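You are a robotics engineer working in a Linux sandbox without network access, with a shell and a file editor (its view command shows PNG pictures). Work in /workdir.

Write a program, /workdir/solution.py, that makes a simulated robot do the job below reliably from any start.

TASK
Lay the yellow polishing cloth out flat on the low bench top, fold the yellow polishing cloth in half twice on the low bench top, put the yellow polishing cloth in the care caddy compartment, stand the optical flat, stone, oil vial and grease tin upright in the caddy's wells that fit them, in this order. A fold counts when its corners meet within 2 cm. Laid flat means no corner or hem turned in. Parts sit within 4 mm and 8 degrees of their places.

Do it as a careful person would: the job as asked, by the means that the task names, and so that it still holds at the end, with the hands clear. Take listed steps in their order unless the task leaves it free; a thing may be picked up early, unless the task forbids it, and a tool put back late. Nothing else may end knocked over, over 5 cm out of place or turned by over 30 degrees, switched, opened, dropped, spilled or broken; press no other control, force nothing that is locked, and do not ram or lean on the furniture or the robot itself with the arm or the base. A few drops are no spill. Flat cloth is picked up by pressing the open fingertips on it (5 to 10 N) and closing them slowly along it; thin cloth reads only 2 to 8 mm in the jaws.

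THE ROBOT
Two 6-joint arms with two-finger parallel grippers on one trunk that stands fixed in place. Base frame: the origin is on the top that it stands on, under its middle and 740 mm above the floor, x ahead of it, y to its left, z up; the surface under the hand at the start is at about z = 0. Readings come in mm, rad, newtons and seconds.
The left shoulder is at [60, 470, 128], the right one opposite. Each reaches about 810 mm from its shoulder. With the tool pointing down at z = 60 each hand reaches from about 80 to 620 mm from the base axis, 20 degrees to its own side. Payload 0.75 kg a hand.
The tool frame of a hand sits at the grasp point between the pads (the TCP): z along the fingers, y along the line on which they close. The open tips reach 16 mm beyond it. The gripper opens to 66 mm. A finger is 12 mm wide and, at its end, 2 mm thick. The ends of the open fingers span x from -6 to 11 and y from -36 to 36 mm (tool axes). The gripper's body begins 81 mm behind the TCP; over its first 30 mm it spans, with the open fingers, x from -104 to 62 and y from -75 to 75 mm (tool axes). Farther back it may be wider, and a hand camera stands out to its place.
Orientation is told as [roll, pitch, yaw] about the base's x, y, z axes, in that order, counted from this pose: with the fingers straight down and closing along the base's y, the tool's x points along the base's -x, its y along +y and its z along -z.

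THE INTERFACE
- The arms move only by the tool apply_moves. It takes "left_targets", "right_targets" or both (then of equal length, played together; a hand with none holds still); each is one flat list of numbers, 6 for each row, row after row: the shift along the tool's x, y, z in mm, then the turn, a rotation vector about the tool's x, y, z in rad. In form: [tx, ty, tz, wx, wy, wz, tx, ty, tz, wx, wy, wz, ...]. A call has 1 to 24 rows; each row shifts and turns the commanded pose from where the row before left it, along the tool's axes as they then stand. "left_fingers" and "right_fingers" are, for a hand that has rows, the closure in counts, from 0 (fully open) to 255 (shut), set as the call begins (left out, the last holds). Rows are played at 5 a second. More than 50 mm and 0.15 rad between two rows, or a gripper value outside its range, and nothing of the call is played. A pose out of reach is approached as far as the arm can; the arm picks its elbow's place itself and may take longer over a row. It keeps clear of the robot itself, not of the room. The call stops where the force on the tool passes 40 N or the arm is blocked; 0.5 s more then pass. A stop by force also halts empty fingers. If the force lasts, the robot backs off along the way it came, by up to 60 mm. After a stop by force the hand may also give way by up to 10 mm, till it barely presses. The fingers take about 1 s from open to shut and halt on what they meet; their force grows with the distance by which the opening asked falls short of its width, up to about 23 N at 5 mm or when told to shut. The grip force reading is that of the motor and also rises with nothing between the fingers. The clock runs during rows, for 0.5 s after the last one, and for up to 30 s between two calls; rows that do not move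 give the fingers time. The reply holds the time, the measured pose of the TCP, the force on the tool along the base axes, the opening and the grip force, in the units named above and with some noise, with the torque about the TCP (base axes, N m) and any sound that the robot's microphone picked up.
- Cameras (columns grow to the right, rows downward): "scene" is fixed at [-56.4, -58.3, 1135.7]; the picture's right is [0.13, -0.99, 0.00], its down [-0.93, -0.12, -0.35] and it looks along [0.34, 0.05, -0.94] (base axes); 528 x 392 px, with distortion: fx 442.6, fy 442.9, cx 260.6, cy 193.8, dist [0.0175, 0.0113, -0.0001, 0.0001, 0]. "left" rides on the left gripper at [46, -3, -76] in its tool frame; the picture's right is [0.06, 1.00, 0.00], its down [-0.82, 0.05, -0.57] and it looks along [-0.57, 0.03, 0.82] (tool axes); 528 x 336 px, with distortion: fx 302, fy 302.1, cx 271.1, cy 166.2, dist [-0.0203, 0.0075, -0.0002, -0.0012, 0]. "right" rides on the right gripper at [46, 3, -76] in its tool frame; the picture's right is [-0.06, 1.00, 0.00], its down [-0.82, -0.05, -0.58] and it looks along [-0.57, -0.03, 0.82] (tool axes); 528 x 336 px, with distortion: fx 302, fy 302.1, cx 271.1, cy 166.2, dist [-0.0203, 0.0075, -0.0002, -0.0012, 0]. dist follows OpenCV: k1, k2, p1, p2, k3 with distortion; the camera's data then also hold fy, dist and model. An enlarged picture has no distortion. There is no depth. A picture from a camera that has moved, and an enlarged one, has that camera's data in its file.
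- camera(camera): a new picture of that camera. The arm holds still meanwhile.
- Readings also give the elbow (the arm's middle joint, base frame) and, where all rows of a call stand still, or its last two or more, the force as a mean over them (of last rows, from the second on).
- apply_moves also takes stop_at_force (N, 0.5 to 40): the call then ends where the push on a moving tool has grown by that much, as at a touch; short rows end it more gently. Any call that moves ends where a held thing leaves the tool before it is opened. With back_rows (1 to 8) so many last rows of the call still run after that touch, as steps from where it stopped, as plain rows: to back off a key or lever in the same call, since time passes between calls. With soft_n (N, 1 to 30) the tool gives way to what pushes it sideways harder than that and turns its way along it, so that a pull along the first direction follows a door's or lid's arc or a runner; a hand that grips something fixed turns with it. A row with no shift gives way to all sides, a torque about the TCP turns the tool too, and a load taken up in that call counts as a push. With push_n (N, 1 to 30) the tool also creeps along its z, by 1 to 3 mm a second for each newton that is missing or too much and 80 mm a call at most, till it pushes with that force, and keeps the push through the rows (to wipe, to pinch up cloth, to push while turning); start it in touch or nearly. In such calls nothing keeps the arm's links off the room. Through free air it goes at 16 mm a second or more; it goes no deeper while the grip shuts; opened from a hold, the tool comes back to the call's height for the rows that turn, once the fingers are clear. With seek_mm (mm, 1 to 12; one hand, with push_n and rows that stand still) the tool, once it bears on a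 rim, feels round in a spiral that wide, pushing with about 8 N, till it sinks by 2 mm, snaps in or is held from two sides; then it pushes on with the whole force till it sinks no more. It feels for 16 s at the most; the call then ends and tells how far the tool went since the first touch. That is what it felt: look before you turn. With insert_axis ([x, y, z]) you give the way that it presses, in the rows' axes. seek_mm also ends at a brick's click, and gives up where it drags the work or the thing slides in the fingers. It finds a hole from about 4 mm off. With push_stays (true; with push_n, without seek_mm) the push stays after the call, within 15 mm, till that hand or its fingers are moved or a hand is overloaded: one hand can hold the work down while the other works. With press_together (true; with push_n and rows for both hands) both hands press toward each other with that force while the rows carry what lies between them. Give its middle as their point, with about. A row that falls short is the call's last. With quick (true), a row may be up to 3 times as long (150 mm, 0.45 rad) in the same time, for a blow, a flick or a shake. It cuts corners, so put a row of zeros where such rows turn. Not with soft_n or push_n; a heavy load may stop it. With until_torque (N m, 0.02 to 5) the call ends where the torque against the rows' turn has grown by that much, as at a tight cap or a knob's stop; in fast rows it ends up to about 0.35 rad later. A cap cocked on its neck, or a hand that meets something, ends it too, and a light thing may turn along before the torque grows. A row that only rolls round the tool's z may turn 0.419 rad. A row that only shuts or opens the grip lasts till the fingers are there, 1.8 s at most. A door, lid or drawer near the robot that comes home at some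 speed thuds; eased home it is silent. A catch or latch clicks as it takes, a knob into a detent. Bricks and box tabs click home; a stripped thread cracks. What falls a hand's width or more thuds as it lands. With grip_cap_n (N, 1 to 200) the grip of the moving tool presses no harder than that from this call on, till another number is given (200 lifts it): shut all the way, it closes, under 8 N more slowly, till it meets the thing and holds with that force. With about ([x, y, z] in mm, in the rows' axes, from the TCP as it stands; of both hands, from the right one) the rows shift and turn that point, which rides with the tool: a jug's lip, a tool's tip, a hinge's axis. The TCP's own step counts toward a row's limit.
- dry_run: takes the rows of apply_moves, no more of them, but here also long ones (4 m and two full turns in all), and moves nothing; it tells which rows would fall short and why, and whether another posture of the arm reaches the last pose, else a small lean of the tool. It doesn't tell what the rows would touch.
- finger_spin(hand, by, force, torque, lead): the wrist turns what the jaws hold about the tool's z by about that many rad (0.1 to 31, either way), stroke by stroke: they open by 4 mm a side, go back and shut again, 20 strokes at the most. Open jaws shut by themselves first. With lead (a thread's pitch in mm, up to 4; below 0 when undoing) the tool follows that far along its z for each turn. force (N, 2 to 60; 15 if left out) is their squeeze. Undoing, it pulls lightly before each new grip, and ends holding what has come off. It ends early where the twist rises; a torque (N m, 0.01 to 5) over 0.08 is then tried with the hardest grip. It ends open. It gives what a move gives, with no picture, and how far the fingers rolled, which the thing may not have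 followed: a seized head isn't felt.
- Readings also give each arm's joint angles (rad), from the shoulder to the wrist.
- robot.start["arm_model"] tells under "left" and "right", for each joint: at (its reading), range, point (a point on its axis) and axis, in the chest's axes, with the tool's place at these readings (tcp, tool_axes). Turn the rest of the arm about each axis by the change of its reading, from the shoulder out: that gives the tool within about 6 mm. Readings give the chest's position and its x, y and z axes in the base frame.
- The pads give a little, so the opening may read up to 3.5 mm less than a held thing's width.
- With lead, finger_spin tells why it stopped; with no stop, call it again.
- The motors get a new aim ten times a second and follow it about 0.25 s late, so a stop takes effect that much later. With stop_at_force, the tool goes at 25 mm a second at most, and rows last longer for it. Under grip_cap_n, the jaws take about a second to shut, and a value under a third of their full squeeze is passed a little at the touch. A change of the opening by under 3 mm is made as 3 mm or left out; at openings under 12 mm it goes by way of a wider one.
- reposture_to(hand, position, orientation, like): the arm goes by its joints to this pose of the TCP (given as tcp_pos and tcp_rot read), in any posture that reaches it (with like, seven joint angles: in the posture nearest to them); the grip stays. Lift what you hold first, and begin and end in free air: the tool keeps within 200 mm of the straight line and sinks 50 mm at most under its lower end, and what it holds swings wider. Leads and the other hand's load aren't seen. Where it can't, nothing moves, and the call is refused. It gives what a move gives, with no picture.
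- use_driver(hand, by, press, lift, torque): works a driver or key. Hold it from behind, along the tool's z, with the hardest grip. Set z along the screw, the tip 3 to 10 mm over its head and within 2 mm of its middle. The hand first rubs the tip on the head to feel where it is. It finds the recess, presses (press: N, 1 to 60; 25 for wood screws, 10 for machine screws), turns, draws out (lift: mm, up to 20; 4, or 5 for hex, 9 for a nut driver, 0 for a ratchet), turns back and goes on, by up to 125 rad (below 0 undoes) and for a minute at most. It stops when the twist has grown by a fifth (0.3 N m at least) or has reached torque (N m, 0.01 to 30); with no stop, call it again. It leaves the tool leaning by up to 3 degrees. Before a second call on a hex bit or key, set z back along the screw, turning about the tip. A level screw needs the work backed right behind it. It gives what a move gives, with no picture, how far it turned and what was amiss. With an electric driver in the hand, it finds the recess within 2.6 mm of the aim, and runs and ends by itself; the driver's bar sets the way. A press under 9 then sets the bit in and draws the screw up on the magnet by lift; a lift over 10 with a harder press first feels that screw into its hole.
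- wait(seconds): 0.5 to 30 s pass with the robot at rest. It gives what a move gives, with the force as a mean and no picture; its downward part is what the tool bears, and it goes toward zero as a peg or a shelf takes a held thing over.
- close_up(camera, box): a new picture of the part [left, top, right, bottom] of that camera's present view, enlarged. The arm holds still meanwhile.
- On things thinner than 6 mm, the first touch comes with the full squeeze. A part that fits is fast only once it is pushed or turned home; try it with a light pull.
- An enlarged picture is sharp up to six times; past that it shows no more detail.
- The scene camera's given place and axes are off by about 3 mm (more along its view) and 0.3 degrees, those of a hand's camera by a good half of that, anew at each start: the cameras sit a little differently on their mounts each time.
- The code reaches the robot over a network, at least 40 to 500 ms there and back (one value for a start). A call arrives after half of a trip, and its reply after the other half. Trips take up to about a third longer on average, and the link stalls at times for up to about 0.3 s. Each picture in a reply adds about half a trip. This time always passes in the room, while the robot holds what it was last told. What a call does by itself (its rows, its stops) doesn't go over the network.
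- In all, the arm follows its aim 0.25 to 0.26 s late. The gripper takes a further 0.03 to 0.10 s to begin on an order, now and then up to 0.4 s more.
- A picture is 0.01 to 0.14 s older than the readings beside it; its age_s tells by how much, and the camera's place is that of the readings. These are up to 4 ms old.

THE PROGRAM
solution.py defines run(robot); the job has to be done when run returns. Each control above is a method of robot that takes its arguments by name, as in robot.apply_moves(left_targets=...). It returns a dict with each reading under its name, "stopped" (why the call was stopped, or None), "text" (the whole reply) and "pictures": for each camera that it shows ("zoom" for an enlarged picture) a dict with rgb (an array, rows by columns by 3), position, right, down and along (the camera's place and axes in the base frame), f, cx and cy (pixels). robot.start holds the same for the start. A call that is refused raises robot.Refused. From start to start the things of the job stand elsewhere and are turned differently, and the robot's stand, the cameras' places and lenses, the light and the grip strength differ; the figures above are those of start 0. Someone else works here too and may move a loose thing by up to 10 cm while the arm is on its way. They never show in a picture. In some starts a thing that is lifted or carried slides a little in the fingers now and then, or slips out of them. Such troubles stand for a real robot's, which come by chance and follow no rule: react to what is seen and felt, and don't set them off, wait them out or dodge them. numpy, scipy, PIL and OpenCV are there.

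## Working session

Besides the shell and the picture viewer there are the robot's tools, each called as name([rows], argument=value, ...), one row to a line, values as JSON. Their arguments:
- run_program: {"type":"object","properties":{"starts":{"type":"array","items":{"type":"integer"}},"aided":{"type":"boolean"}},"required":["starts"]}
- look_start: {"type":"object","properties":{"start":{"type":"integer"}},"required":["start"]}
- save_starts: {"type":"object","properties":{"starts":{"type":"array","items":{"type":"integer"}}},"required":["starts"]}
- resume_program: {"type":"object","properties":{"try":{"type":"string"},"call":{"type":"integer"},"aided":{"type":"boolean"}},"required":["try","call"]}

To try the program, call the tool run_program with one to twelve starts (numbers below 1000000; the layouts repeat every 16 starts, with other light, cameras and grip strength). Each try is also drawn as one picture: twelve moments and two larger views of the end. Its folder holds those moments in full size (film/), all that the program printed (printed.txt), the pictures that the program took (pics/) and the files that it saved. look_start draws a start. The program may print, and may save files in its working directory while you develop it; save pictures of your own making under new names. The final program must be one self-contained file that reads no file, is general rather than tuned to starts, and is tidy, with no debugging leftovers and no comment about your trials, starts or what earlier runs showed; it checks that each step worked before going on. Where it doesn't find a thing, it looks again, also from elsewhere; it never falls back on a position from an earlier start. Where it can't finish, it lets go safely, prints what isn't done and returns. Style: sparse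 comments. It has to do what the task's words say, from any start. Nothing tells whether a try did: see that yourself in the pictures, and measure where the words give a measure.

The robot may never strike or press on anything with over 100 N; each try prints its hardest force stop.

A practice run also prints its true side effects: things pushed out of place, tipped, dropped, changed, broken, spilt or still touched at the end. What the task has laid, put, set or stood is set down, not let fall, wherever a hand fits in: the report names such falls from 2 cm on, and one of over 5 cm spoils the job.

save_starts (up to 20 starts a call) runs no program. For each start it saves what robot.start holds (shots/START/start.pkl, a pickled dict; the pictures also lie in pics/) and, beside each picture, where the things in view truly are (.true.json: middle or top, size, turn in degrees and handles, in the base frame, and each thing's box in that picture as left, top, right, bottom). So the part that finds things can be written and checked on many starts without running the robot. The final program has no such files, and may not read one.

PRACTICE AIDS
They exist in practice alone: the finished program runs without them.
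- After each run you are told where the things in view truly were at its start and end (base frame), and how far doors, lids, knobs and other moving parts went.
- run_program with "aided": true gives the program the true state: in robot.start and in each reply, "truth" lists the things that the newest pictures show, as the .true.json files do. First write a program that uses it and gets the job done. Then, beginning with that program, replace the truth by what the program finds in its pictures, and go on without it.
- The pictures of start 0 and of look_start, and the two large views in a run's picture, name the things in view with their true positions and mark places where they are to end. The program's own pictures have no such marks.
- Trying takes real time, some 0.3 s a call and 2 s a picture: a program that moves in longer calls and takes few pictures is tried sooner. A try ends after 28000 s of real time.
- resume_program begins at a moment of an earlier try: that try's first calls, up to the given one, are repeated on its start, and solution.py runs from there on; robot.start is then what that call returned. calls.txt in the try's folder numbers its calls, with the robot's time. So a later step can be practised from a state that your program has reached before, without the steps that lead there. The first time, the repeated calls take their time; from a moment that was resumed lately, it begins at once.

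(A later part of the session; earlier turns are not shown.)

```bash
cd /workdir; cat src/40_cloth.py
```

```text
# ---------------------------------------------------------------- the cloth

SIDE = 313.0
PINCH = 48.0
INSET = 14.0
FOLD_X = 234.0
RAMP = 245.0
HANG = vec(340, 0, 580)
LAY = [(-25, 335), (-25, 282), (95, 238), (245, 75), (325, 22), (317, 4)]
DRAW = [(60, 350), (0, 300), (90, 262), (220, 200), (320, 100), (395, 14)]
# The second fold swings one end of the strip about its middle: bearing and rise in degrees, and slack.
ROLL = [(10, 6, 2), (25, 10, 5), (45, 13, 8), (67, 15, 8), (90, 18, 8), (105, 22, 7), (120, 27, 5), (135, 31, 3),
        (150, 32, 1), (163, 31, 0), (170, 22, 0), (176, 12, 0), (180, 0, 0)]


def sides_of(corners):
    return np.linalg.norm(corners - np.roll(corners, -1, 0), axis=1)


class Hold:
    """A place on a hem: u runs along the hem toward the other hold, v into the cloth."""

    def __init__(self, place, u, inside, skip=0.0):
        self.u, self.v = u, vec(-u[1], u[0]) * inside
        self.place = place + skip * u

    def spot(self, outline, slant, margin):
        """Where to pinch a ridge that runs at this angle to the hem, with both fingers on the cloth."""
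        c, s, half = abs(math.cos(slant)), abs(math.sin(slant)), PINCH / 2
        margin += 16 * s * c
        first = (self.place + self.u * (margin + max(INSET, half * s + 6 * c + 3))
                 + self.v * (margin + max(INSET, half * c + 6 * s + 3)))
        across = heading(bearing(self.u) + slant + math.pi / 2)[:2]
        for along, inward in sorted(itertools.product(range(0, 50, 4), (0, 3, 6)), key=lambda d: d[0] + 3 * d[1]):
            spot = first + along * self.u + inward * self.v
            if outline.covers(spot + np.outer((-1, 0, 1), across * (half + 2))).all():
                return spot
        return None


class Cloth:
    def __init__(self, bench):
        self.bench, self.rig = bench, bench.rig
        self.outline, self.random = None, np.random.default_rng(0)
        taken = (bench.heights() > 0) & (MAP.points()[..., 0] > 150) & (MAP.points()[..., 1] > 60)
        taken &= MAP.fill(apply(bench.caddy, level(rectangle((0, 0), CADDY_HALF + 5)))) == 0
        self.limit = float(np.clip(MAP.points()[taken][:, 1].min(initial=230), 85, 230))
        self.y, self.margin, self.way, self.drawn = min(self.limit - 195, -45), 0.0, 1, 0

    def look(self, z=2.0):
        rough = Outline(self.bench.overview())
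        if rough.area < 5000:
            raise Failed("the cloth is not to be seen")
        self.outline = Outline(self.rig.zoom(np.vstack([level(rough.points + d, h) for d in (-35, 35) for h in (0, 10)])), z)
        return self.outline

    def pinch(self, goals, opening=PINCH, push=7, heights=(20, 8)):
        rig = self.rig
        rig.travel({h: shifted(T, 50 * UP) for h, T in goals.items()}, 140, fingers={h: opening for h in goals})
        # Pressing makes the soft arm creep away from its shoulder.
        rig.lower({h: shifted(T, 2.5 * unit(at(rig.arm[h].shoulder - T[:3, 3], 0))) for h, T in goals.items()}, heights)
        rig.press({h: [None] * 7 for h in goals}, push)
        rig.press({h: [None] * 6 for h in goals}, push, {h: 0 for h in goals})
        log("  pinch", [(h, tip_of(rig.where(h)) - tip_of(T), rig.width(h)) for h, T in goals.items()])
        self.ease_off(goals)
        self.margin = 0.0 if self.holds(goals) else (self.margin + 4) % 16
        return self.holds(goals)

    def ease_off(self, hands):
        """Lifts the hands off the bench, into which they are still aimed after a push."""
        rig = self.rig
        for _ in range(2):
            if min(tip_of(rig.where(h))[2] for h in hands) < 8:
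                rig.follow({h: [self.nudged(h, 26 * UP)] for h in hands}, 13)

    def nudged(self, hand, by):
        T = self.rig.where(hand)
        return stretch_to(self.rig.arm[hand], tip_of(T) + by, T[:3, :3], 588)

    def holds(self, hands):
        return all(self.rig.width(h) > 0.7 for h in hands)

    def let_go(self, hands, opening=36, away=(0, 0, 0)):
        self.rig.grip({h: opening for h in hands}, 3)
        self.rig.follow({h: [self.nudged(h, z * UP + np.multiply(away, z / 70)) for z in (25, 70)] for h in hands}, 20)

    def put_down(self, hands):
        """Lowers whatever the hands still hold onto the free bench, and lets go."""
        rig = self.rig
        holding = [h for h in hands if self.holds([h])]
        for h in hands:
            if h not in holding:
                rig.grip({h: 36}, 2)
                rig.follow({h: [self.nudged(h, vec(0, 40 * np.sign(rig.arm[h].shoulder[1]), 60))]}, 25)
                rig.park(h)
        if len(holding) == 1 and tip_of(rig.where(holding[0]))[2] > 100:
            self.trail(holding[0])
        elif holding:
            floor = ndimage.maximum_filter(self.bench.heights(), 41)
            tips = {h: tip_of(rig.where(h)) for h in holding}
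            rig.follow({h: [self.nudged(h, UP * min(0, MAP.sample(floor, [p])[0] + 25 - p[2]))] for h, p in tips.items()}, 25)
            self.let_go(holding)

    def hanging(self, hand, tip):
        arm = self.rig.arm[hand]
        return stretch_to(arm, tip, pointing_down(bearing(tip - arm.shoulder)))

    def trail(self, hand):
        """Lays the cloth that hangs from one hand on the middle of the bench."""
        rig = self.rig
        z = max(tip_of(rig.where(hand))[2], 300)
        rig.follow({hand: [self.nudged(hand, 40 * UP)]}, 25)
        rig.travel({hand: self.hanging(hand, vec(450, self.y, min(z, 420)))}, min(z, 420), 30)
        rig.follow({hand: [self.hanging(hand, vec(x, self.y, z)) for x, z in ((390, 200), (280, 30))]}, 25)
        self.let_go([hand])

    # ------------------------------------------------------------ bringing the corners out

    def lift_way(self, hand, T):
        """Poses that lift the cloth clear of the bench and let it hang over the middle."""
        arm, start = self.rig.arm[hand], tip_of(T)
        twist, out = wrap(bearing(-T[:3, 0]) - bearing(start - arm.shoulder)), at(start - arm.shoulder, 0)
        top = at(arm.shoulder + unit(out) * np.clip(norm(out), 330, 540), 520)
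        stations = np.array([[*at(start, 40), twist], [*at(start, 200), 0.6 * twist], [*top, 0], [*HANG, 0]])
        marks = [a + (b - a) * s for a, b in zip(stations, stations[1:]) for s in (0, 0.25, 0.5, 0.75)] + [stations[-1]]
        return [stretch_to(arm, m[:3], pointing_down(bearing(m[:3] - arm.shoulder) + m[3])) for m in marks]

    def lift(self, tips):
        """Hangs the cloth from one hand, taking it near a tip of its outline."""
        heights, options = self.bench.heights("tray"), []
        for tip in tips:
            spot = self.outline.hold_near(tip["at"], tip["inward"], PINCH + 32 + self.margin)
            worth = tip["own"] - tip["angle"] + 1.5 * self.random.random()
            for hand, off, flip, lean in itertools.product(HANDS, (-0.6, 0, 0.6), (0, math.pi), np.arange(-0.6, 0.61, 0.2)):
                arm, T = self.rig.arm[hand], tip_pose(at(spot, 0), leaning(bearing(tip["inward"]) + off + flip, lean))
                comfort = ease(arm, [T, shifted(T, 50 * UP)])
                if comfort > 0 and clearance(heights, T, PINCH) > 8:
                    options.append((worth + 4 * comfort - abs(lean) - 0.4 * abs(off) - 0.15 * abs(arm.inverse(T)[0][5]), hand, T))
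        for _, hand, T in sorted(options, key=lambda option: -option[0])[:30]:
            way = self.lift_way(hand, T)
            if ease(self.rig.arm[hand], way) > 0:
                log(" lift", hand, tip_of(T))
                if self.pinch({hand: T}) and not self.rig.follow({hand: way}, 30) and self.holds([hand]):
                    return hand
                return self.put_down([hand])
        raise Failed("the cloth is out of reach")

    def catch(self, hand):
        """Takes the hanging cloth's lowest tip, which is one of its corners."""
        rig, inward = self.rig, -np.sign(self.rig.arm[hand].shoulder[1])
        near, rays = at(HANG, 270), []
        for place, yaw, back in ((70, 78, 190), (118, 112, 160), (70, 78, 190)):
            T = tip_pose(near - back * heading(inward * math.radians(place)), leaning(inward * math.radians(yaw), 1.0))
            T = stretch_to(rig.arm[hand], tip_of(T), T[:3, :3], 590)
            rig.travel({hand: T}, 100, fingers={hand: FULL_OPEN})
            view = rig.look(hand, learn=False)
            seen = low_rays(view, near)
            dbg_low(view, seen)
            rays += [seen] if seen else []
            near = at(near, np.clip(seen[0][1][2], 160, 380) if seen else 380)
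            if len(rays) == 2:
                break
        else:
            return False
        tips = [(p[2] + 2 * miss, p - UP * miss / 2) for p, miss in itertools.starmap(crossing, itertools.product(*rays))
                if miss < 50 and norm((p - HANG)[:2]) < 150]
        log("  catch", [crossing(*r) for r in itertools.product(*rays)])
        if not tips:
            return False
        tip = min(tips, key=lambda t: t[0])[1]
        for yaw in inward * np.radians((105, 95, 115, 85, 125)):
            way = [tip_pose(tip + 17 * UP + s * heading(yaw), leaning(yaw, 1.45)) for s in (-100, -60, -30, 20)]
            if ease(rig.arm[hand], way) > 0:
                for T, step in zip(way, (30, 20, 16, 16)):
                    rig.follow({hand: [T]}, step)
                dbg_low(rig.look(hand, learn=False), [(0, tip)])
                rig.grip({hand: 0}, 6)
                log("  caught", rig.width(hand), tip_of(rig.where(hand)) - tip)
                return self.holds([hand])
        return False

    def draw_out(self):
        """Lays the cloth, which hangs between the hands, on the bench with its flaps trailing."""
        rig = self.rig
        gap = norm(tip_of(rig.where("left")) - tip_of(rig.where("right"))) + 30
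        y, ways, self.way = min(self.y, self.limit - 55 - gap / 2), {}, -self.way
        for hand, side in zip(HANDS, (1, -1)):
            arm, now = rig.arm[hand], rig.where(hand)
            way = [stretch_to(arm, vec(360 + self.way * (s - 230), y + side * gap / 2, z), pointing_down(-side * 1.2))
                   for s, z in DRAW]
            ways[hand] = [rig.within_reach(hand, between(now, way[0], s)) for s in (0.25, 0.5, 0.75)] + way
        log("  draw", self.way, gap, y, [round(ease(rig.arm[h], ways[h]), 2) for h in HANDS])
        if rig.follow(ways, 22):
            return self.put_down(HANDS)
        self.let_go(HANDS)

    def hand_over(self, giver):
        rig, taker, ways = self.rig, other(giver), {}
        for hand in HANDS:
            arm = rig.arm[hand]
            goal = self.hanging(hand, HANG + (0, 95 * np.sign(arm.shoulder[1]), -30))
            ways[hand] = [rig.within_reach(hand, between(rig.where(hand), goal, s)) for s in np.linspace(0.2, 1, 5)]
        rig.follow(ways, 25)
        rig.grip({giver: FULL_OPEN}, 4)
        rig.follow({giver: [ways[giver][-1] @ pose(-90 * UP, np.eye(3))], taker: [ways[taker][-1]]}, 25)
        return taker

    def shake_out(self, tips):
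        """Hangs the cloth up, and gets hold of two places on it that lie far apart."""
        rig, hand = self.rig, self.lift(tips)
        needed = 315
        for twist in (0.0, 0.6, -0.6, 0.0, 0.5) if hand else ():
            T = self.hanging(hand, HANG)
            rig.follow({hand: [stretch_to(rig.arm[hand], HANG, turn(twist * UP) @ T[:3, :3])]}, 20, 0.08)
            rig.grip({hand: 0}, 4)
            if not self.holds([hand]):
                break
            if self.catch(other(hand)):
                if norm(tip_of(rig.where("left")) - tip_of(rig.where("right"))) > needed:
                    return self.draw_out()
                log("  hand over")
                hand, needed = self.hand_over(hand), needed - 45
        if hand:
            self.put_down(HANDS)

    # ------------------------------------------------------------ two hands

    def hauls(self, grips, stations, slants=None):
        """Poses of both hands through stations (x, y, z, bearing from right to left, gap), from where they pinch."""
        tips = [tip_of(grips[h]) for h in HANDS]
        first = vec(*(tips[0] + tips[1])[:2] / 2, 30, bearing(tips[0] - tips[1]), norm(tips[0] - tips[1]))
        stations = [first + (0, 0, 60, 0, 0)] + [vec(*s) for s in stations]
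        marks = [(first, 0.0)] + [(a + (b - a) * s, min(1.0, max(0.0, k - 1 + s)))
                                  for k, (a, b) in enumerate(zip([first] + stations, stations)) for s in (0.25, 0.5, 0.75, 1.0)]
        ways = {}
        for hand, side in zip(HANDS, (0.5, -0.5)):
            T, slant = grips[hand], (slants or {}).get(hand, 0.0)
            yaw, lean = bearing(-T[:3, 0]), math.asin(T[2, 0] * -1)
            ways[hand] = [stretch_to(self.rig.arm[hand], m[:3] + side * m[4] * heading(m[3]),
                                     leaning(yaw + m[3] - first[3] + slant * s, lean * (1 - s))) for m, s in marks]
        return ways

    def spread_plan(self, holds, span):
        """Pinches at two holds, and the way on which the cloth is lifted, stretched and drawn out on the bench."""
        heights, best = self.bench.heights(), (-np.inf,)
        for pair in (holds, holds[::-1]):
            line = bearing(pair[0].place - pair[1].place)
            swing = wrap(math.pi / 2 - line)
            if abs(swing) > 2.0:
                continue
            options = []
            for hand, hold in zip(HANDS, pair):
                arm, found = self.rig.arm[hand], {0: [], math.pi: []}
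                spots = {s: hold.spot(self.outline, s, self.margin) for s in np.radians((0, 30, -30, 60, -60, 90))}
                for slant, flip, lean in itertools.product(spots, found, np.arange(-0.7, 0.71, 0.175)):
                    if spots[slant] is None:
                        continue
                    T = tip_pose(at(spots[slant], 0), leaning(bearing(hold.u) + slant + flip, lean))
                    comfort = ease(arm, [T, shifted(T, 50 * UP)])
                    if comfort > 0 and clearance(heights, T, PINCH) > 8:
                        found[flip].append((4 * comfort - 0.6 * abs(lean) - 0.7 * abs(slant) - 0.08 * abs(arm.inverse(T)[0][5]),
                                            T, (spots[slant] - hold.place) @ hold.u, slant, lean))
                options.append([o for some in found.values() for o in sorted(some, key=lambda option: -option[0])[:7]])
            pairs = sorted(itertools.product(*options), key=lambda p: -p[0][0] - p[1][0])
            for left, right in [p for p in pairs if hands_apart(p[0][1], p[1][1]) > 14][:60]:
                score = left[0] + right[0] - 0.15 * abs(swing)
                if score <= best[0]:
                    break
                grips = {"left": left[1], "right": right[1]}
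                now = tip_of(left[1]) - tip_of(right[1])
                end = bearing(now) + wrap(math.pi / 2 - bearing(now))
                slants = {h: wrap(bearing(now * s) - bearing(hold.u)) for h, hold, s in zip(HANDS, pair, (-1, 1))}
                gap = max(span - left[2] - right[2], norm(now) - 10)
                way = -np.sign(np.cross(at(pair[0].u, 0), at(pair[0].v, 0))[2])
                x = 350 - 205 * way
                ways = self.hauls(grips, [(x + 90 * way, self.y, 240, end, max(norm(now), min(gap, norm(now) + 50)))]
                                  + [(x + s * way, self.y, z, end, gap) for s, z in LAY], slants)
                if (all(ease(self.rig.arm[h], ways[h]) > 0 for h in HANDS)
                        and min(map(hands_apart, *ways.values())) > 10):
                    best = (score, grips, ways, way)
                    self.info = (np.degrees([left[3], right[3]]), np.array([left[4], right[4]]), way, np.degrees(swing).round())
        return best[1:]

    def slackened(self, ways, reached):
        """The hands' ways, drawn together if the taut cloth has held them back."""
        gaps = [tip_of(A) - tip_of(B) for A, B in zip(*ways.values())]
        gap = norm(tip_of(self.rig.where("left")) - tip_of(self.rig.where("right")))
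        log("   gap", round(norm(gaps[reached])), round(gap))
        if norm(gaps[reached]) < gap + 18:
            return ways
        return {h: [shifted(T, side * unit(d) * min(0.0, gap - norm(d))) for T, d in zip(ways[h], gaps)]
                for h, side in zip(HANDS, (0.5, -0.5))}

    def spread(self, grips, ways, way):
        rig = self.rig
        if not self.pinch(grips):
            return self.put_down(HANDS)
        for first, last in ((1, 9), (9, 13), (13, -4)):
            stopped = rig.follow({h: w[first:last] for h, w in ways.items()}, 25)
            ways = self.slackened(ways, last - 1)
            if stopped and last < 0 or not self.holds(HANDS):
                return self.put_down(HANDS)
        st(rig, "down")
        rig.follow({h: w[-1:] for h, w in ways.items()}, 8)
        rig.play({h: [None] * 4 for h in HANDS}, push_n=6)
        stroke = {h: [self.nudged(h, (s * way, 0, 0)) for s in (0, 0, 3, 7, 12, 18, 24, 30)] for h in HANDS}
        rig.play(stroke, {h: 58 for h in HANDS}, push_n=6)
        self.ease_off(HANDS)
        self.let_go(HANDS, 58)
        self.drawn = way

    def smooth(self, corners, way):
        """Strokes the hem that was held outward with the shut fingertips, to draw out the pinches' ridge."""
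        rig, lead = self.rig, corners[[2, 1] if way > 0 else [3, 0]]
        out = at(unit(lead.mean(0) - corners.mean(0)), 0)
        u = unit(at(lead[1] - lead[0], 0))
        goals = {h: shifted(stretch_to(rig.arm[h], at(p, 0) + 30 * s * u + 28 * out, leaning(bearing(s * u), 0)), -40 * out)
                 for h, p, s in zip(HANDS, lead, (1, -1))}
        rig.travel({h: shifted(T, 40 * UP) for h, T in goals.items()}, 130, fingers={h: 0 for h in HANDS})
        rig.lower(goals, (18, 7))
        rig.play({h: [None] * 5 for h in HANDS}, push_n=7)
        rig.follow({h: [self.nudged(h, 40 * out)] for h in HANDS}, 8, push_n=7)
        self.ease_off(HANDS)
        self.let_go(HANDS, 0)

    def tauten(self, ends, insets, by):
        """Pins one corner with a fingertip and draws the opposite one away from it."""
        rig, order = self.rig, np.argsort(-ends[:, 1])
        d = unit(at(ends[order[0]] - ends[order[1]], 0))
        outward = dict(zip(HANDS, (d, -d)))
        goals = {h: self.hanging(h, at(ends[k], 0) - insets[k] * outward[h]) for h, k in zip(HANDS, order)}
        hand = min(HANDS, key=lambda h: outward[h][0])
        span = lambda: (tip_of(rig.where("left")) - tip_of(rig.where("right"))) @ d
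        rig.travel({h: shifted(T, 40 * UP) for h, T in goals.items()}, 130, fingers={h: 0 for h in HANDS})
        rig.lower(goals, (18, 7))
        rig.press({h: [None] * 5 for h in HANDS}, 4)
        start, led = span(), 0.0
        for _ in range(8):
            step = min(start + by - span(), 6.0)
            if step < 0.7:
                break
            rig.play({hand: [self.nudged(hand, step * outward[hand])]})
            led += step
        rig.play({hand: [self.nudged(hand, 0.7 * (span() - start - led) * outward[hand])]})
        log("  tauten", round(by, 1), round(span() - start, 1))
        self.ease_off(HANDS)

    def spreads(self, tips):
        """Pairs of holds on one hem, with the hem's length between them, the most promising first."""
        def hold(tip, way):
            hem = tip["hems"][way]
            return Hold(tip["at"], unit(hem[:70][-1] - hem[0]), way)

        options = []
        for a, way in itertools.product(tips, (1, -1)):
            hem, start = a["hems"][way], hold(a, way)
            length, back = norm(hem[-1] - hem[0]), unit(hem[-70:][0] - hem[-1])
            if length > 190:
                ends = [b for b in tips if norm(b["at"] - hem[-1]) < 25 and norm(b["at"] - a["at"]) > SIDE - 25]
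                end = Hold(ends[0]["at"], back, -way) if ends else Hold(hem[-1], back, -way, 8.0)
                worth = length / 100 + 2 * a["own"] + sum(0.5 + 2 * b["own"] for b in ends[:1])
                options.append((worth, [start, end], SIDE if ends else norm(end.place - start.place)))
            for b in tips:
                gap = b["at"] - a["at"]
                if way > 0 and min(a["own"], b["own"]) > 0.5 and 140 < norm(gap) < SIDE + 12:
                    end = hold(b, -1)
                    facing = min(start.u @ unit(gap), -end.u @ unit(gap))
                    if facing > 0.2:
                        options.append((norm(gap) / 200 + facing + 2 * (a["own"] + b["own"]), [start, end], SIDE))
        options = [(worth + 0.4 * self.random.random(), *rest) for worth, *rest in options]
        return sorted((o for o in options if o[0] > 4.2 - 2.5 * self.outline.area / SIDE ** 2), key=lambda option: -option[0])

    def step(self):
        tips = self.outline.tips()
        for worth, holds, span in self.spreads(tips)[:5]:
            plan = self.spread_plan(holds, span)
            log(" pair", round(worth, 1), holds[0].place, holds[1].place, round(span), bool(plan))
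            if plan:
                log("  plan", self.info, self.margin)
                return self.spread(*plan)
        self.shake_out(tips)

    def laid_out(self, corners, gaps):
        """Whether the cloth lies roughly open, and square to the robot."""
        sides, mid = sides_of(corners), corners.mean(0)
        return (sides.min() > 275 and sides.max() < 330 and gaps.max() < 38 and self.outline.area > 0.86 * SIDE ** 2
                and abs(mid[0] - 340) < 85 and abs(mid[1] - self.y) < 50 and abs(bearing(corners[1] - corners[0])) < 0.35)

    def flatten(self):
        """Works on the cloth till it lies flat, with no corner or hem turned in; returns its corners."""
        tried = []
        for _ in range(45):
            corners, gaps = self.look().quadrangle()
            sides, drawn, self.drawn = sides_of(corners), self.drawn, 0
            short = SIDE * math.sqrt(2) - np.linalg.norm(corners[:2] - corners[2:], axis=1)
            worst, slack = gaps.argmax(), short.argmax()
            dbg_state(self, corners, gaps, sides, short)
            if not self.laid_out(corners, gaps):
                tried.clear()
                self.step()
            elif drawn and sides.min() < 305:
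                log(" smooth")
                self.smooth(corners, drawn)
            elif gaps[worst] > 9.5 and ("comb", worst) not in tried:
                tried.append(("comb", worst))
                log(" comb", worst)
                self.comb(corners, gaps, worst)
            elif gaps[worst] > 12.5:
                tried.clear()
                log(" turn over", worst)
                self.turn_over(corners, worst)
            elif sides.min() > 298 and np.ptp(short) > 4 and tried.count("tauten") < 3:
                tried.append("tauten")
                self.tauten(corners[slack::2], np.maximum(gaps[slack::2] + 13, 20), np.ptp(short) / 2 + np.clip(short.mean(), 0, 3) + 3.5)
            elif sides.min() > 303:
                return corners
            else:
                tried.clear()
                self.step()
        raise Failed("the cloth does not come to lie flat")

    # ------------------------------------------------------------ folding

    def halve(self, corners, way, end, spare):
        """Lifts the cloth by a ridge across it and lays it down double, the lower layer longer by twice spare."""
        rig, near, far = self.rig, level(corners[[3, 0]]), level(corners[[2, 1]])
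        ends = (near + far) / 2 - way * np.outer(spare, unit((far - near).sum(0)))
        u = unit(ends[1] - ends[0])
        grips = {h: tip_pose(p + s * INSET * u, leaning(bearing(-s * u), 0)) for h, p, s in zip(HANDS, ends, (1, -1))}
        gap, leg = norm(ends[1] - ends[0]) - 2 * INSET, SIDE / 2 + max(0.0, *spare)
        stations = [(way * (end - ends[:, 0].mean()), leg + 10), (RAMP, leg + 10), (RAMP - 85, leg - 22), (55, 45), (0, 13)]
        ways = self.hauls(grips, [(end - way * back, self.y, z, math.pi / 2, gap) for back, z in stations])
        if (not self.pinch(grips) or rig.follow({h: w[1:13] for h, w in ways.items()}, 16) or st(rig, "hung")
                or rig.follow({h: w[13:] for h, w in ways.items()}, 16) or not self.holds(HANDS)):
            return self.put_down(HANDS)
        st(rig, "laid")
        return True

    def turn_over(self, corners, k):
        """Doubles the cloth so that a corner which is turned under lies upside down, opens it, and spreads the cloth anew."""
        way = np.sign(corners[k, 0] - corners[:, 0].mean())
        if self.halve(corners, way, 335 + 95 * way, (38.0, 38.0)):
            self.let_go(HANDS, away=(12 * way, 0, 0))
            corners, gaps = self.look().quadrangle()
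            dbg_state(self, corners, gaps, sides_of(corners), 0)
            if 9.5 < gaps[k ^ 1] < 38:
                self.comb(corners, gaps, k ^ 1)

    def comb(self, corners, gaps, k):
        """Holds the cloth down with one finger while the other skims outward over a corner that is turned up."""
        rig, d, options = self.rig, at(unit(unit(corners[k - 1] - corners[k]) + unit(corners[k - 3] - corners[k])), 0), []
        start = at(corners[k], 0) + (2 * gaps[k] + 10) * d
        for hand, flip, lean in itertools.product(HANDS, (1, -1), np.arange(-0.6, 0.61, 0.15)):
            T = tip_pose(start, turn(0.06 * np.cross(UP, d)) @ leaning(bearing(d) + flip * math.pi / 2, lean))
            comfort = ease(rig.arm[hand], [T, shifted(T, 50 * UP), shifted(T, -40 * d)])
            if comfort > 0 and clearance(self.bench.heights(), T, FULL_OPEN) > 8:
                options.append((4 * comfort - abs(lean) - 0.1 * abs(rig.arm[hand].inverse(T)[0][5]), hand, T))
        if not options:
            return
        _, hand, T = max(options, key=lambda option: option[0])
        rig.travel({hand: shifted(T, 50 * UP)}, 130, fingers={hand: 6})
        rig.lower({hand: T}, (20, 7))
        rig.press({hand: [None] * 5}, 4)
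        rig.press({hand: [self.nudged(hand, -s * d) for s in (12, 20, 26, 31, 35, 35)]}, 4, {hand: FULL_OPEN})
        self.ease_off([hand])

    def arc(self, shift=1.0, marks=ROLL, lean=0.0):
        """Poses that swing the strip's right end about its middle and onto its left end."""
        mid, way = vec(FOLD_X, self.y + shift, 12), []
        for a, rise, slack in marks:
            tilt, a, rise = lean * min(a / 90, 1), math.radians(a) - math.pi / 2, math.radians(rise)
            tip = mid + (SIDE / 2 - INSET + shift - slack) * (math.cos(rise) * heading(a) + math.sin(rise) * UP)
            way.append(stretch_to(self.rig.arm["right"], tip, leaning(a, tilt)))
        return way

    def roll(self, way):
        rig = self.rig
        if rig.follow({"right": way}, 15):
            return self.put_down(["right"])
        rig.follow({"right": way[-1:]}, 10)
        st(rig, "rolled")
        self.let_go(["right"], 26, away=(-45, 0, 0))

    def stow(self):
        """Tows the folded cloth by its closed corner, low over the caddy's wall and into the compartment."""
        rig, arm, caddy = self.rig, self.rig.arm["right"], self.bench.caddy
        closed = min(self.outline.tips(), key=lambda t: t["at"].sum())["at"]
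        d = unit(at(self.outline.mid - closed, 0))
        start, mid = at(closed, 0) + 17 * d, apply(caddy, level(TRAY_MID))
        way = max((caddy[:3, :3] @ heading(a) for a in np.radians((45, 135, 225, 315))), key=lambda w: w @ unit(mid - start))
        yaw, twist = bearing(d), wrap(bearing(-way) - bearing(d))
        back, entry, end = start - 30 * d, mid - 190 * way, mid + 94 * way
        stations = [(at(start - 10 * d, 30), 0, -0.15), (at(back, 65), 0, -0.3)]
        stations += [(at(back + (entry - back) * s, 65), s, -0.3) for s in (0.25, 0.5, 0.75, 1.0)]
        stations += [(at(end - 60 * way, 65), 1, -0.3), (at(end - 20 * way, 25), 1, -0.15), (at(end, 8), 1, 0)]
        poses = [stretch_to(arm, p, leaning(yaw + twist * s, lean)) for p, s, lean in stations]
        if (not self.pinch({"right": tip_pose(start, leaning(yaw, 0))}, 56, 3, (26, 14, 6))
                or st(rig, "shut") or rig.follow({"right": poses[:2]}, 14) or rig.follow({"right": poses[2:7]}, 19)
                or st(rig, "over") or rig.follow({"right": poses[7:]}, 12)):
            return self.put_down(["right"])
        self.let_go(["right"], 50)
```

```bash
cd /workdir; sed -n 148,285p src/00_base.py; cat src/20_see.py
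```

```text
        return ((np.asarray(P, float)[..., :2] - self.lo) / self.cell)[..., ::-1]

    def points(self):
        return self.to_world(np.stack(np.meshgrid(np.arange(self.shape[1]), np.arange(self.shape[0])), -1))

    def warp(self, view, image, z=0.0):
        return cv2.warpPerspective(image, view.homography(z) @ self.A, self.shape[::-1],
                                   flags=cv2.INTER_LINEAR | cv2.WARP_INVERSE_MAP)

    def sample(self, image, P, outside=0.0):
        cr = self.to_cell(P)
        return ndimage.map_coordinates(image, [cr[..., 1], cr[..., 0]], order=1, cval=outside, output=float)

    def fill(self, polygon, image=None):
        image = np.zeros(self.shape, np.uint8) if image is None else image
        return cv2.fillPoly(image, [np.round(self.to_cell(polygon) * 8).astype(np.int32)], 1, shift=3)


def disc(radius):
    n = 2 * int(round(radius)) + 1
    return cv2.getStructuringElement(cv2.MORPH_ELLIPSE, (n, n))


class Speckles:
    """The bench top's grain as the scene camera sees it; a hand camera finds its place on it."""

    def __init__(self, views, grid):
        self.grid = grid
        self.map, self.known = np.zeros(grid.shape, np.float32), np.zeros(grid.shape, bool)
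        for view in views:
            grain, ok = self.grain(view, grid, view.rgb)
            self.map[ok] = grain[ok]
            self.known |= ok

    @staticmethod
    def grain(view, grid, rgb):
        top = grid.warp(view, rgb).astype(np.float32)
        grey = top.mean(2) + 1
        if not (grey > 5).any():
            return np.zeros(grid.shape, np.float32), np.zeros(grid.shape, bool)
        ok = (grey > 0.55 * np.percentile(grey[grey > 5], 85)) & (np.ptp(top, axis=2) < 0.3 * grey)
        d = np.dstack([grid.points() - view.eye[:2], np.full(grid.shape, -view.eye[2])])
        ok &= (d @ view.T[:3, 2] > 10) & ((d * d).sum(2) < 2.2 * view.eye[2] * view.K[0, 0])
        ok = cv2.erode(ok.astype(np.uint8), np.ones((13, 13), np.uint8)) > 0
        level = np.log(grey)
        fine = cv2.GaussianBlur(level, (0, 0), 0.9) - cv2.GaussianBlur(level, (0, 0), 2.5)
        return np.clip(fine, -0.06, 0.06) * ok, ok

    def matches(self, view, reach, half=18):
        """Rows of (x, y as the view places a patch; x, y where it lies on the map)."""
        c = self.grid.to_cell(view.on_level([view.w / 2, view.h / 4]))[::-1].round().astype(int)
        lo, hi = np.maximum(c - 260, 0), np.minimum(c + 260, self.grid.shape)
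        if (hi - lo).min() < 2 * (half + reach) + 2:
            return np.zeros((0, 4))
        part = np.s_[lo[0]:hi[0], lo[1]:hi[1]]
        grid = Grid(self.grid.lo + lo, self.grid.lo + hi - 0.5)
        grain, ok = self.grain(view, grid, cv2.GaussianBlur(view.rgb, (0, 0), 0.8))
        ground, span = self.map[part], half + reach
        cover = cv2.blur((ok & self.known[part]).astype(np.float32), (2 * half, 2 * half))
        found = []
        for r, c in np.argwhere(cover[span:-span:12, span:-span:12] > 0.6) * 12 + span:
            s = cv2.matchTemplate(ground[r - span:r + span, c - span:c + span],
                                  grain[r - half:r + half, c - half:c + half], cv2.TM_CCOEFF_NORMED)
            _, best, _, (j, i) = cv2.minMaxLoc(s)
            if best > 0.45 and 0 < i < 2 * reach and 0 < j < 2 * reach:
                peak = lambda a, b: 0.5 * (a - b) / (a - 2 * best + b - 1e-9)
                move = vec(j - reach + peak(s[i, j - 1], s[i, j + 1]), i - reach + peak(s[i - 1, j], s[i + 1, j]))
                found.append([*grid.to_world([c, r]), *grid.to_world(move + [c, r])])
        return np.array(found).reshape(-1, 4)


# ---------------------------------------------------------------- arms

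class Arm:
    """Kinematics, and a fitted model of where the hand truly is when it reads a pose."""
    JOINTS = [0, 1, 3, 4, 5, 6]
    SPREAD = np.r_[0.01, 0.01, 0.01, 0.04, 0.04, 0.04, [3.0] * 3, [0.005] * 3, [1.5] * 3, [0.004] * 3]

    def __init__(self, model, chest):
        pick = lambda key: np.array([model[key][j] for j in self.JOINTS], float)
        q, points = pick("at"), pick("point") + chest
        self.limits, self.side, self.shoulder = pick("range"), pick("axis")[0][2], points[1]
        upper = points[2] - self.shoulder
        self.upper, self.fore = norm(upper), norm(points[4] - points[2])
        self.hand = norm(model["tcp"] + chest - points[4])
        self.crook = math.atan2(upper @ heading(self.side * q[0]), upper[2]) - q[1]
        self.fit, self.doubt = np.zeros(len(self.SPREAD)), np.eye(len(self.SPREAD))

    def inverse(self, T):
        """Joint angles (elbow up, wrist bent down), and their axes and places."""
        wrist = T[:3, 3] - self.hand * T[:3, 2]
        w = wrist - self.shoulder
        d = np.clip(norm(w), 60.0, self.upper + self.fore - 0.01)
        swing = bearing(w)
        lift = math.atan2(math.hypot(w[0], w[1]), w[2])
        lift -= math.acos((self.upper ** 2 + d * d - self.fore ** 2) / (2 * self.upper * d))
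        bend = math.pi - math.acos((self.upper ** 2 + self.fore ** 2 - d * d) / (2 * self.upper * self.fore))
        F = turn([0, 0, swing]) @ turn([0, lift + bend, 0])
        M = F.T @ T[:3, :3]
        roll, twist = math.atan2(M[1, 2], M[0, 2]), math.atan2(M[2, 1], -M[2, 0])
        pitch = math.acos(max(-1.0, min(1.0, M[2, 2])))
        q = vec(self.side * swing, lift - self.crook, bend + self.crook, self.side * roll, pitch, self.side * twist)
        axes = np.array([UP, F[:, 1], F[:, 1], F[:, 2], F @ heading(roll + math.pi / 2), T[:3, 2]])
        return q, axes, np.array([self.shoulder, self.shoulder, wrist - self.fore * F[:, 2], wrist, wrist, wrist])

    def margin(self, T):
        """How far (rad) a pose is from joint ends, a stretched elbow, a straight wrist and the trunk."""
        q = self.inverse(T)[0]
        ends = min(np.min(q - self.limits[:, 0]), np.min(self.limits[:, 1] - q))
        inward = -np.sign(self.shoulder[1]) * self.side * q[0]
        return float(min(ends - 0.05, q[2] - self.crook - 0.35, q[4] - 0.2, 2.0 - abs(q[3]), 3 * (1.15 + inward), 3 * (1.28 - inward)))

    def sensitivity(self, T):
        _, axes, points = self.inverse(T)
        p, R, E, O = T[:3, 3], T[:3, :3], np.eye(3), np.zeros((3, 3))
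        return np.block([[np.cross(axes, p - points).T, E, np.cross(E, p).T, R, O], [axes.T, O, E, O, R]]) * self.SPREAD

    def true(self, T, sign=1.0):
        e = sign * self.sensitivity(T) @ self.fit
        return pose(T[:3, 3] + e[:3], turn(e[3:]) @ T[:3, :3])

    def read(self, T):
        guess = self.true(T, -1.0)
        return guess @ inv(self.true(guess)) @ T

    def learn(self, T, error, spread):
        J = self.sensitivity(T)
        S = J @ self.doubt @ J.T + spread + np.diag([0.5 ** 2] * 3 + [0.002 ** 2] * 3)
        miss = error - J @ self.fit
        if miss @ np.linalg.solve(S, miss) > 60:
            return False
        gain = self.doubt @ J.T @ np.linalg.inv(S)
        self.fit, self.doubt = self.fit + gain @ miss, self.doubt - gain @ J @ self.doubt
        return True

    def uncertainty(self, T):
        J = self.sensitivity(T)[:3]
        return math.sqrt(np.trace(J @ self.doubt @ J.T))


# ---------------------------------------------------------------- finding things

BENCH = Grid((0, -760), (720, 640), 4.0)
CADDY_HALF = vec(115, 150)
CADDY_TOP, CADDY_FLOOR = 22.0, 5.0
TRAY_MID, TRAY_HALF = vec(0, -35), 108.4
WELLS = {"flat": (vec(-84.1, 112), 23.3), "stone": (vec(-21.3, 112), vec(10.5, 26.5)),
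         "vial": (vec(30.5, 112), 15.3), "tin": (vec(88.4, 112), 19.3)}


def white_of(view):
    """The bench top's colour in this picture."""
    top = BENCH.warp(view, view.rgb)[20:140, 70:320].reshape(-1, 3).astype(float)
    top = top[top.min(1) > 40]
    top = top[np.ptp(top, axis=1) < 0.3 * top.mean(1)]
    if len(top) < 30:
        return np.full(3, 200.0)
    return np.median(top[top.mean(1) >= np.percentile(top.mean(1), 40)], axis=0)


def colours(view):
    """Masks of the colours that the things have."""
    hue, sat, val = cv2.split(cv2.cvtColor((view.rgb / view.white).astype(np.float32), cv2.COLOR_RGB2HSV))
    band = lambda lo, hi: (hue - lo) % 360 < hi - lo
    return {"yellow": band(35, 66) & (sat > 0.42) & (val > 0.16),
            "wood": band(12, 35) & (sat > 0.3) & (sat < 0.7) & (val > 0.42),
            "green": band(95, 175) & (sat > 0.18) & (val > 0.12)}


def rectangle(mid, half):
    return np.asarray(mid, float) + np.array([[-1, -1], [1, -1], [1, 1], [-1, 1]]) * half


def circle(mid, radius, count=32):
    a = np.linspace(0, 2 * math.pi, count, endpoint=False)
    return np.asarray(mid, float) + radius * np.c_[np.cos(a), np.sin(a)]


def level(P, z=0.0):
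    P = np.asarray(P, float)
    return np.concatenate([P[..., :2], np.full(P.shape[:-1] + (1,), z)], -1)


def flat_pose(x, y, yaw, z=0.0):
    return pose(vec(x, y, z), turn([0, 0, yaw]))


def yaw_of(T):
    return bearing(T[:3, 0])


def along_outline(polygon, spacing=6.0, skip=3.0):
    """Points on a counter-clockwise polygon's sides, and the sides' outward normals."""
    points, normals = [], []
    for a, b in zip(polygon, np.roll(polygon, -1, 0)):
        d, length = unit(b - a), norm(b - a)
        marks = np.linspace(skip, length - skip, max(2, int(length / spacing))) if length > 3 * skip else [length / 2]
        points += [a + d * s for s in marks]
        normals += [(d[1], -d[0])] * len(marks)
    return np.array(points), np.array(normals)


def best_match(layers, reach, yaws):
    """The level pose at which painted patterns fit top views best; layers are (top view, paint(grid, pose))."""
    n = math.ceil(reach / BENCH.cell)
    patch = Grid(-np.full(2, n * BENCH.cell), np.full(2, (n + 0.5) * BENCH.cell), BENCH.cell)
    best = (-np.inf, None)
    for yaw in yaws:
        T = flat_pose(0, 0, yaw)
        score = sum(cv2.filter2D(top, -1, paint(patch, T).astype(np.float32), borderType=cv2.BORDER_CONSTANT)
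                    for top, paint in layers)
        _, most, _, cell = cv2.minMaxLoc(score)
        if most > best[0]:
            best = (most, flat_pose(*BENCH.to_world(cell), yaw))
    return best[0] * BENCH.cell ** 2, best[1]


def edge_offsets(view, uv, normals, reach, darker=False):
    """How far (px) along each normal the strongest edge lies, and how strong it is."""
    steps = np.arange(-reach - 1, reach + 1.01, 0.5)
    path = (uv[:, None] + normals[:, None] * steps[:, None]).astype(np.float32)
    profile = np.sqrt(cv2.remap(view.rgb.astype(np.float32, copy=False), path[..., 0], path[..., 1], cv2.INTER_LINEAR))
    slope = ndimage.gaussian_filter1d(profile, 1.6, axis=1, order=1)
    strength = (np.maximum(-slope.sum(2), 0) / 1.7 if darker else np.linalg.norm(slope, axis=2))[:, 1:-1]
    steps = steps[1:-1]
    i = np.argmax(strength * np.exp(-0.5 * (steps / reach) ** 2), axis=1).clip(1, len(steps) - 2)
    a, b, c = (strength[np.arange(len(i)), i + k] for k in (-1, 0, 1))
    inside = ((path > 1) & (path < [view.w - 2, view.h - 2])).all((1, 2))
    peak = (b >= a) & (b >= c) & inside
    return steps[i] + 0.25 * ((a - c) / np.minimum(a - 2 * b + c, -1e-6)).clip(-2, 2), b * peak


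def fit_edges(views, edges, x, spread, reaches, darker=False):
    """Moves the parameters x till edges(x, view) -> (points, tangents, shifts by x) lie on the pictures' edges.

    Returns them with the share of points that found their edge."""
    start, x, share = np.array(x, float), np.array(x, float), 0.0
    for reach in reaches:
        rows, misses, total = [], [], 0
        for view in views:
            P, N, shift = edges(x, view)
            uv = view.project(P)
            keep = view.shows(uv) & ((P - view.eye) @ view.T[:3, 2] > 20)
            if keep.sum() < 4:
                continue
            P, N, shift, uv = P[keep], N[keep], shift[keep], uv[keep]
            tangent = view.project(P + N) - uv
            n = tangent[:, ::-1] * [1, -1] / np.linalg.norm(tangent, axis=1, keepdims=True).clip(1e-6)
            scale = np.median(view.K[0, 0] / ((P - view.eye) @ view.T[:3, 2]))
            offset, strength = edge_offsets(view, uv, n, max(2.0, reach * scale), darker)
            slopes = np.stack([((view.project(P + 0.01 * shift[:, k]) - uv) * n).sum(1) / 0.01
                               for k in range(len(x))], 1)
            good = strength > 0.12
            rows.append(slopes[good] / scale)
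            misses.append(offset[good] / scale)
            total += len(P)
        if not rows or sum(map(len, misses)) < 8:
            return x, 0.0
        A, y, step = np.vstack(rows), np.concatenate(misses), np.zeros(len(x))
        for _ in range(6):
            w = 4 / (1 + ((y - A @ step) / max(0.4, reach / 4)) ** 2)
            step = np.linalg.solve(A.T @ (A * w[:, None]) + np.diag(1 / np.square(spread)),
                                   A.T @ (w * y) + (start - x) / np.square(spread))
        x += step
        share = (abs(y - A @ step) < 0.8).sum() / total
    return x, share


def well_outline(name):
    mid, size = WELLS[name]
    return rectangle(mid, size) if name == "stone" else circle(mid, size, 40)


def paint_caddy(grid, T, wood):
    place = lambda polygon: apply(T, level(polygon))
    holes = grid.fill(place(rectangle(TRAY_MID, TRAY_HALF)))
    for name in WELLS:
        grid.fill(place(well_outline(name)), holes)
    top = grid.fill(place(rectangle((0, 0), CADDY_HALF))) * (1.0 - holes)
    return 3 * top - holes if wood else holes - top


def guess_caddy(view):
    masks = colours(view)
    layers = [(BENCH.warp(view, masks[c].astype(np.float32), CADDY_TOP), lambda g, T, w=c == "wood": paint_caddy(g, T, w))
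              for c in ("wood", "green")]
    score, T = best_match(layers, 195, np.radians(np.arange(0, 360, 4)))
    return T if score > 20000 else None


def fit_caddy(views, T, filled=(), reaches=(9, 6, 3, 2, 1.5), stretch=1e-4):
    """Fits the caddy to the rims of its empty hollows and its far sides; returns its pose, the fit's share and its scale."""
    hollows = [rectangle(TRAY_MID, TRAY_HALF)] + [well_outline(name) for name in WELLS if name not in filled]
    rims, normals = (np.vstack(a) for a in zip(*(along_outline(hollow, 4.0, 2.0) for hollow in hollows)))
    sides, outward = along_outline(rectangle((0, 0), CADDY_HALF), 4.0, 10.0)

    def edges(x, view):
        M = flat_pose(*x[:3])
        far = ((apply(inv(M), view.eye)[:2] - sides) * outward).sum(1) < 0
        P, N = (level(np.vstack(a)) @ M[:3, :3].T for a in ((rims, sides[far]), (normals, outward[far])))
        return (x[3] * P + at(x, CADDY_TOP), np.cross(UP, N),
                np.stack([P * 0 + (1, 0, 0), P * 0 + (0, 1, 0), np.cross(UP, P), P], 1))

    x, share = fit_edges(views, edges, [*T[:2, 3], yaw_of(T), 1.0], (10, 10, 0.1, stretch), reaches, darker=True)
    return flat_pose(*x[:3]), share, x[3]


class Outline:
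    """The cloth's outline on the bench."""

    def __init__(self, view, z=2.0):
        self.view, self.grid = view, Grid((-40, -760), (740, 640), 1.0)
        yellow = self.grid.warp(view, colours(view)["yellow"].astype(np.float32), z) > 0.5
        mask = cv2.morphologyEx(yellow.astype(np.uint8), cv2.MORPH_CLOSE, disc(2))
        contours = cv2.findContours(mask, cv2.RETR_EXTERNAL, cv2.CHAIN_APPROX_NONE)[0]
        contour = max(contours, key=cv2.contourArea, default=None)
        self.area = 0.0 if contour is None else cv2.contourArea(contour)
        if self.area < 500:
            return
        self.mask = cv2.drawContours(np.zeros_like(mask), [contour], 0, 1, -1)
        P = ndimage.gaussian_filter1d(self.grid.to_world(contour[:, 0]), 1.0, axis=0, mode="wrap")
        P = np.vstack([P, P[:1]])[::1 if cv2.contourArea(P.astype(np.float32), True) > 0 else -1]
        run = np.r_[0, np.cumsum(np.linalg.norm(np.diff(P, axis=0), axis=1))]
        self.points = np.c_[tuple(np.interp(np.arange(0, run[-1]), run, P[:, k]) for k in (0, 1))]
        self.mid = self.grid.to_world(np.argwhere(self.mask).mean(0)[::-1])

    def covers(self, P):
        return self.grid.sample(self.mask, P) > 0.5

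    def angles(self, near, far):
        """The inner angle at each point, between the stretches from near to far mm on either side."""
        a, b = (np.roll(self.points, k * far, 0) - np.roll(self.points, k * near, 0) for k in (-1, 1))
        return (np.arctan2(b[:, 1], b[:, 0]) - np.arctan2(a[:, 1], a[:, 0])) % (2 * math.pi), a, b

    def lying_flat(self):
        """Where the outline casts no shade, as a hem on the bench does not and a fold does."""
        along = np.roll(self.points, -4, 0) - np.roll(self.points, 4, 0)
        out = along[:, ::-1] * [1, -1] / np.linalg.norm(along, axis=1, keepdims=True).clip(1e-6)
        grey = (self.grid.warp(self.view, self.view.rgb) / self.view.white).mean(2).astype(np.float32)
        near = np.median([self.grid.sample(grey, self.points + out * d) for d in (4, 5, 6, 7)], axis=0)
        gap = cv2.distanceTransform(1 - self.mask, cv2.DIST_L2, 3)
        bare = ((gap > 16) & (gap < 50) & (grey > 0.7)).astype(np.float32)
        bench = cv2.blur(grey * bare, (81, 81)) / (cv2.blur(bare, (81, 81)) + 1e-6)
        shade = 1 - near / self.grid.sample(bench, self.points).clip(0.5)
        return np.clip((0.14 - ndimage.median_filter(shade, 15, mode="wrap")) / 0.08, 0, 1)

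    def hem(self, i, way, flat):
        """The stretch of outline that runs straight and flat from point i."""
        order = (i + way * np.arange(min(len(self.points) // 2, 335))) % len(self.points)
        P, flat, end = self.points[order], flat[order], 30
        for k in range(30, len(P), 3):
            d = unit(P[k] - P[0])
            if abs((P[:k] - P[0]) @ [d[1], -d[0]]).max() > 5.0 + 0.025 * k:
                break
            if flat[:k].mean() > 0.6 and (flat[k - 20:k].mean() > 0.5 or k > 270):
                end = k
        return P[:end]

    def tips(self):
        """The outline's convex corners, with how much (0 to 1) each looks like one of the cloth's own."""
        close, wide = self.angles(0, 9)[0], self.angles(0, 24)[0]
        sides, a, _ = self.angles(5, 30)
        bend, flat, found = close + wide, self.lying_flat(), []
        for i in np.flatnonzero((bend == ndimage.minimum_filter1d(bend, 41, mode="wrap")) & (wide < 2.5)):
            lying = [flat[(i + way * np.arange(4, 34)) % len(flat)].mean() for way in (1, -1)]
            doubt = 2.5 * abs(sides[i] - math.pi / 2) + 3.3 * max(close[i], 1.5) - 0.9 * min(lying) - 2.1 * max(lying)
            own = 1 / (1 + math.exp(doubt - 5.5))
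            found.append({"at": self.points[i], "angle": sides[i], "own": own,
                          "inward": turn([0, 0, sides[i] / 2])[:2, :2] @ unit(a[i]),
                          "hems": {way: self.hem(i, way, flat) for way in (1, -1)}})
        return found

    def quadrangle(self):
        """Where the outline's four sides meet, counter-clockwise from the near right, and how far the cloth stays from there."""
        box = cv2.boxPoints(cv2.minAreaRect(self.points.astype(np.float32))).astype(float)
        lines = []
        for a, b in zip(box, np.roll(box, -1, 0)):
            d, length = unit(b - a), norm(b - a)
            s, off = (self.points - a) @ d, abs((self.points - a) @ [d[1], -d[0]])
            side = self.points[(s > 0.15 * length) & (s < 0.85 * length) & (off < 30)]
            line = cv2.fitLine(side.astype(np.float32), cv2.DIST_HUBER, 1.0, 0.01, 0.001).ravel() if len(side) > 20 else (*d, *a)
            lines.append(np.cross([line[2], line[3], 1.0], [line[2] + line[0], line[3] + line[1], 1.0]))
        meet = np.cross(np.roll(lines, 1, 0), lines)
        corners = meet[:, :2] / np.where(abs(meet[:, 2:]) > 0.1, meet[:, 2:], 0.1)
        corners = np.array(sorted(corners, key=lambda corner: bearing(corner - self.mid)))
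        return corners, np.linalg.norm(self.points - corners[:, None], axis=2).min(1)

    def hold_near(self, tip, toward, span):
        """Where fingers span mm apart, closing across the direction toward, find cloth near this tip."""
        side, offsets = vec(-toward[1], toward[0]), np.arange(-90.0, 91.0)
        for inset in range(20, 80, 2):
            line = tip + inset * toward + offsets[:, None] * side
            room = ndimage.minimum_filter1d(self.covers(line).astype(np.uint8), int(span) + 4) > 0
            room &= abs(offsets) < span / 2
            if room.any():
                return line[room][np.argmin(abs(offsets[room]))]
        return tip + 40 * toward


def low_rays(view, near):
    """Rays to the lowest tips of the hanging cloth, the lowest first; near is a point about under it."""
    mask = cv2.morphologyEx(colours(view)["yellow"].astype(np.uint8), cv2.MORPH_OPEN, np.ones((2, 2), np.uint8))
    contours = cv2.findContours(mask, cv2.RETR_EXTERNAL, cv2.CHAIN_APPROX_NONE)[0]
    uv = max(contours, key=cv2.contourArea, default=np.zeros((0, 1, 2)))[:, 0].astype(float)
    if len(uv) < 120:
        return []
    rays, ahead = view.rays(ndimage.gaussian_filter1d(uv, 1.5, axis=0, mode="wrap")), unit(at(near - view.eye, 0))
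    P = view.eye + rays * ((near - view.eye) @ ahead / (rays @ ahead))[:, None]
    z = P[:, 2]
    low = np.flatnonzero((z == ndimage.minimum_filter1d(z, 41, mode="wrap")) & (z < z.min() + 45))
    return [(view.eye, P[i]) for i in low[np.argsort(z[low])]]


def crossing(a, b):
    """Where two rays, each given by two points, pass closest, and by how much they miss."""
    u, v = unit(a[1] - a[0]), unit(b[1] - b[0])
    s, t = np.linalg.lstsq(np.c_[u, -v], b[0] - a[0], rcond=None)[0]
    p, q = a[0] + s * u, b[0] + t * v
    return (p + q) / 2, norm(p - q)
```

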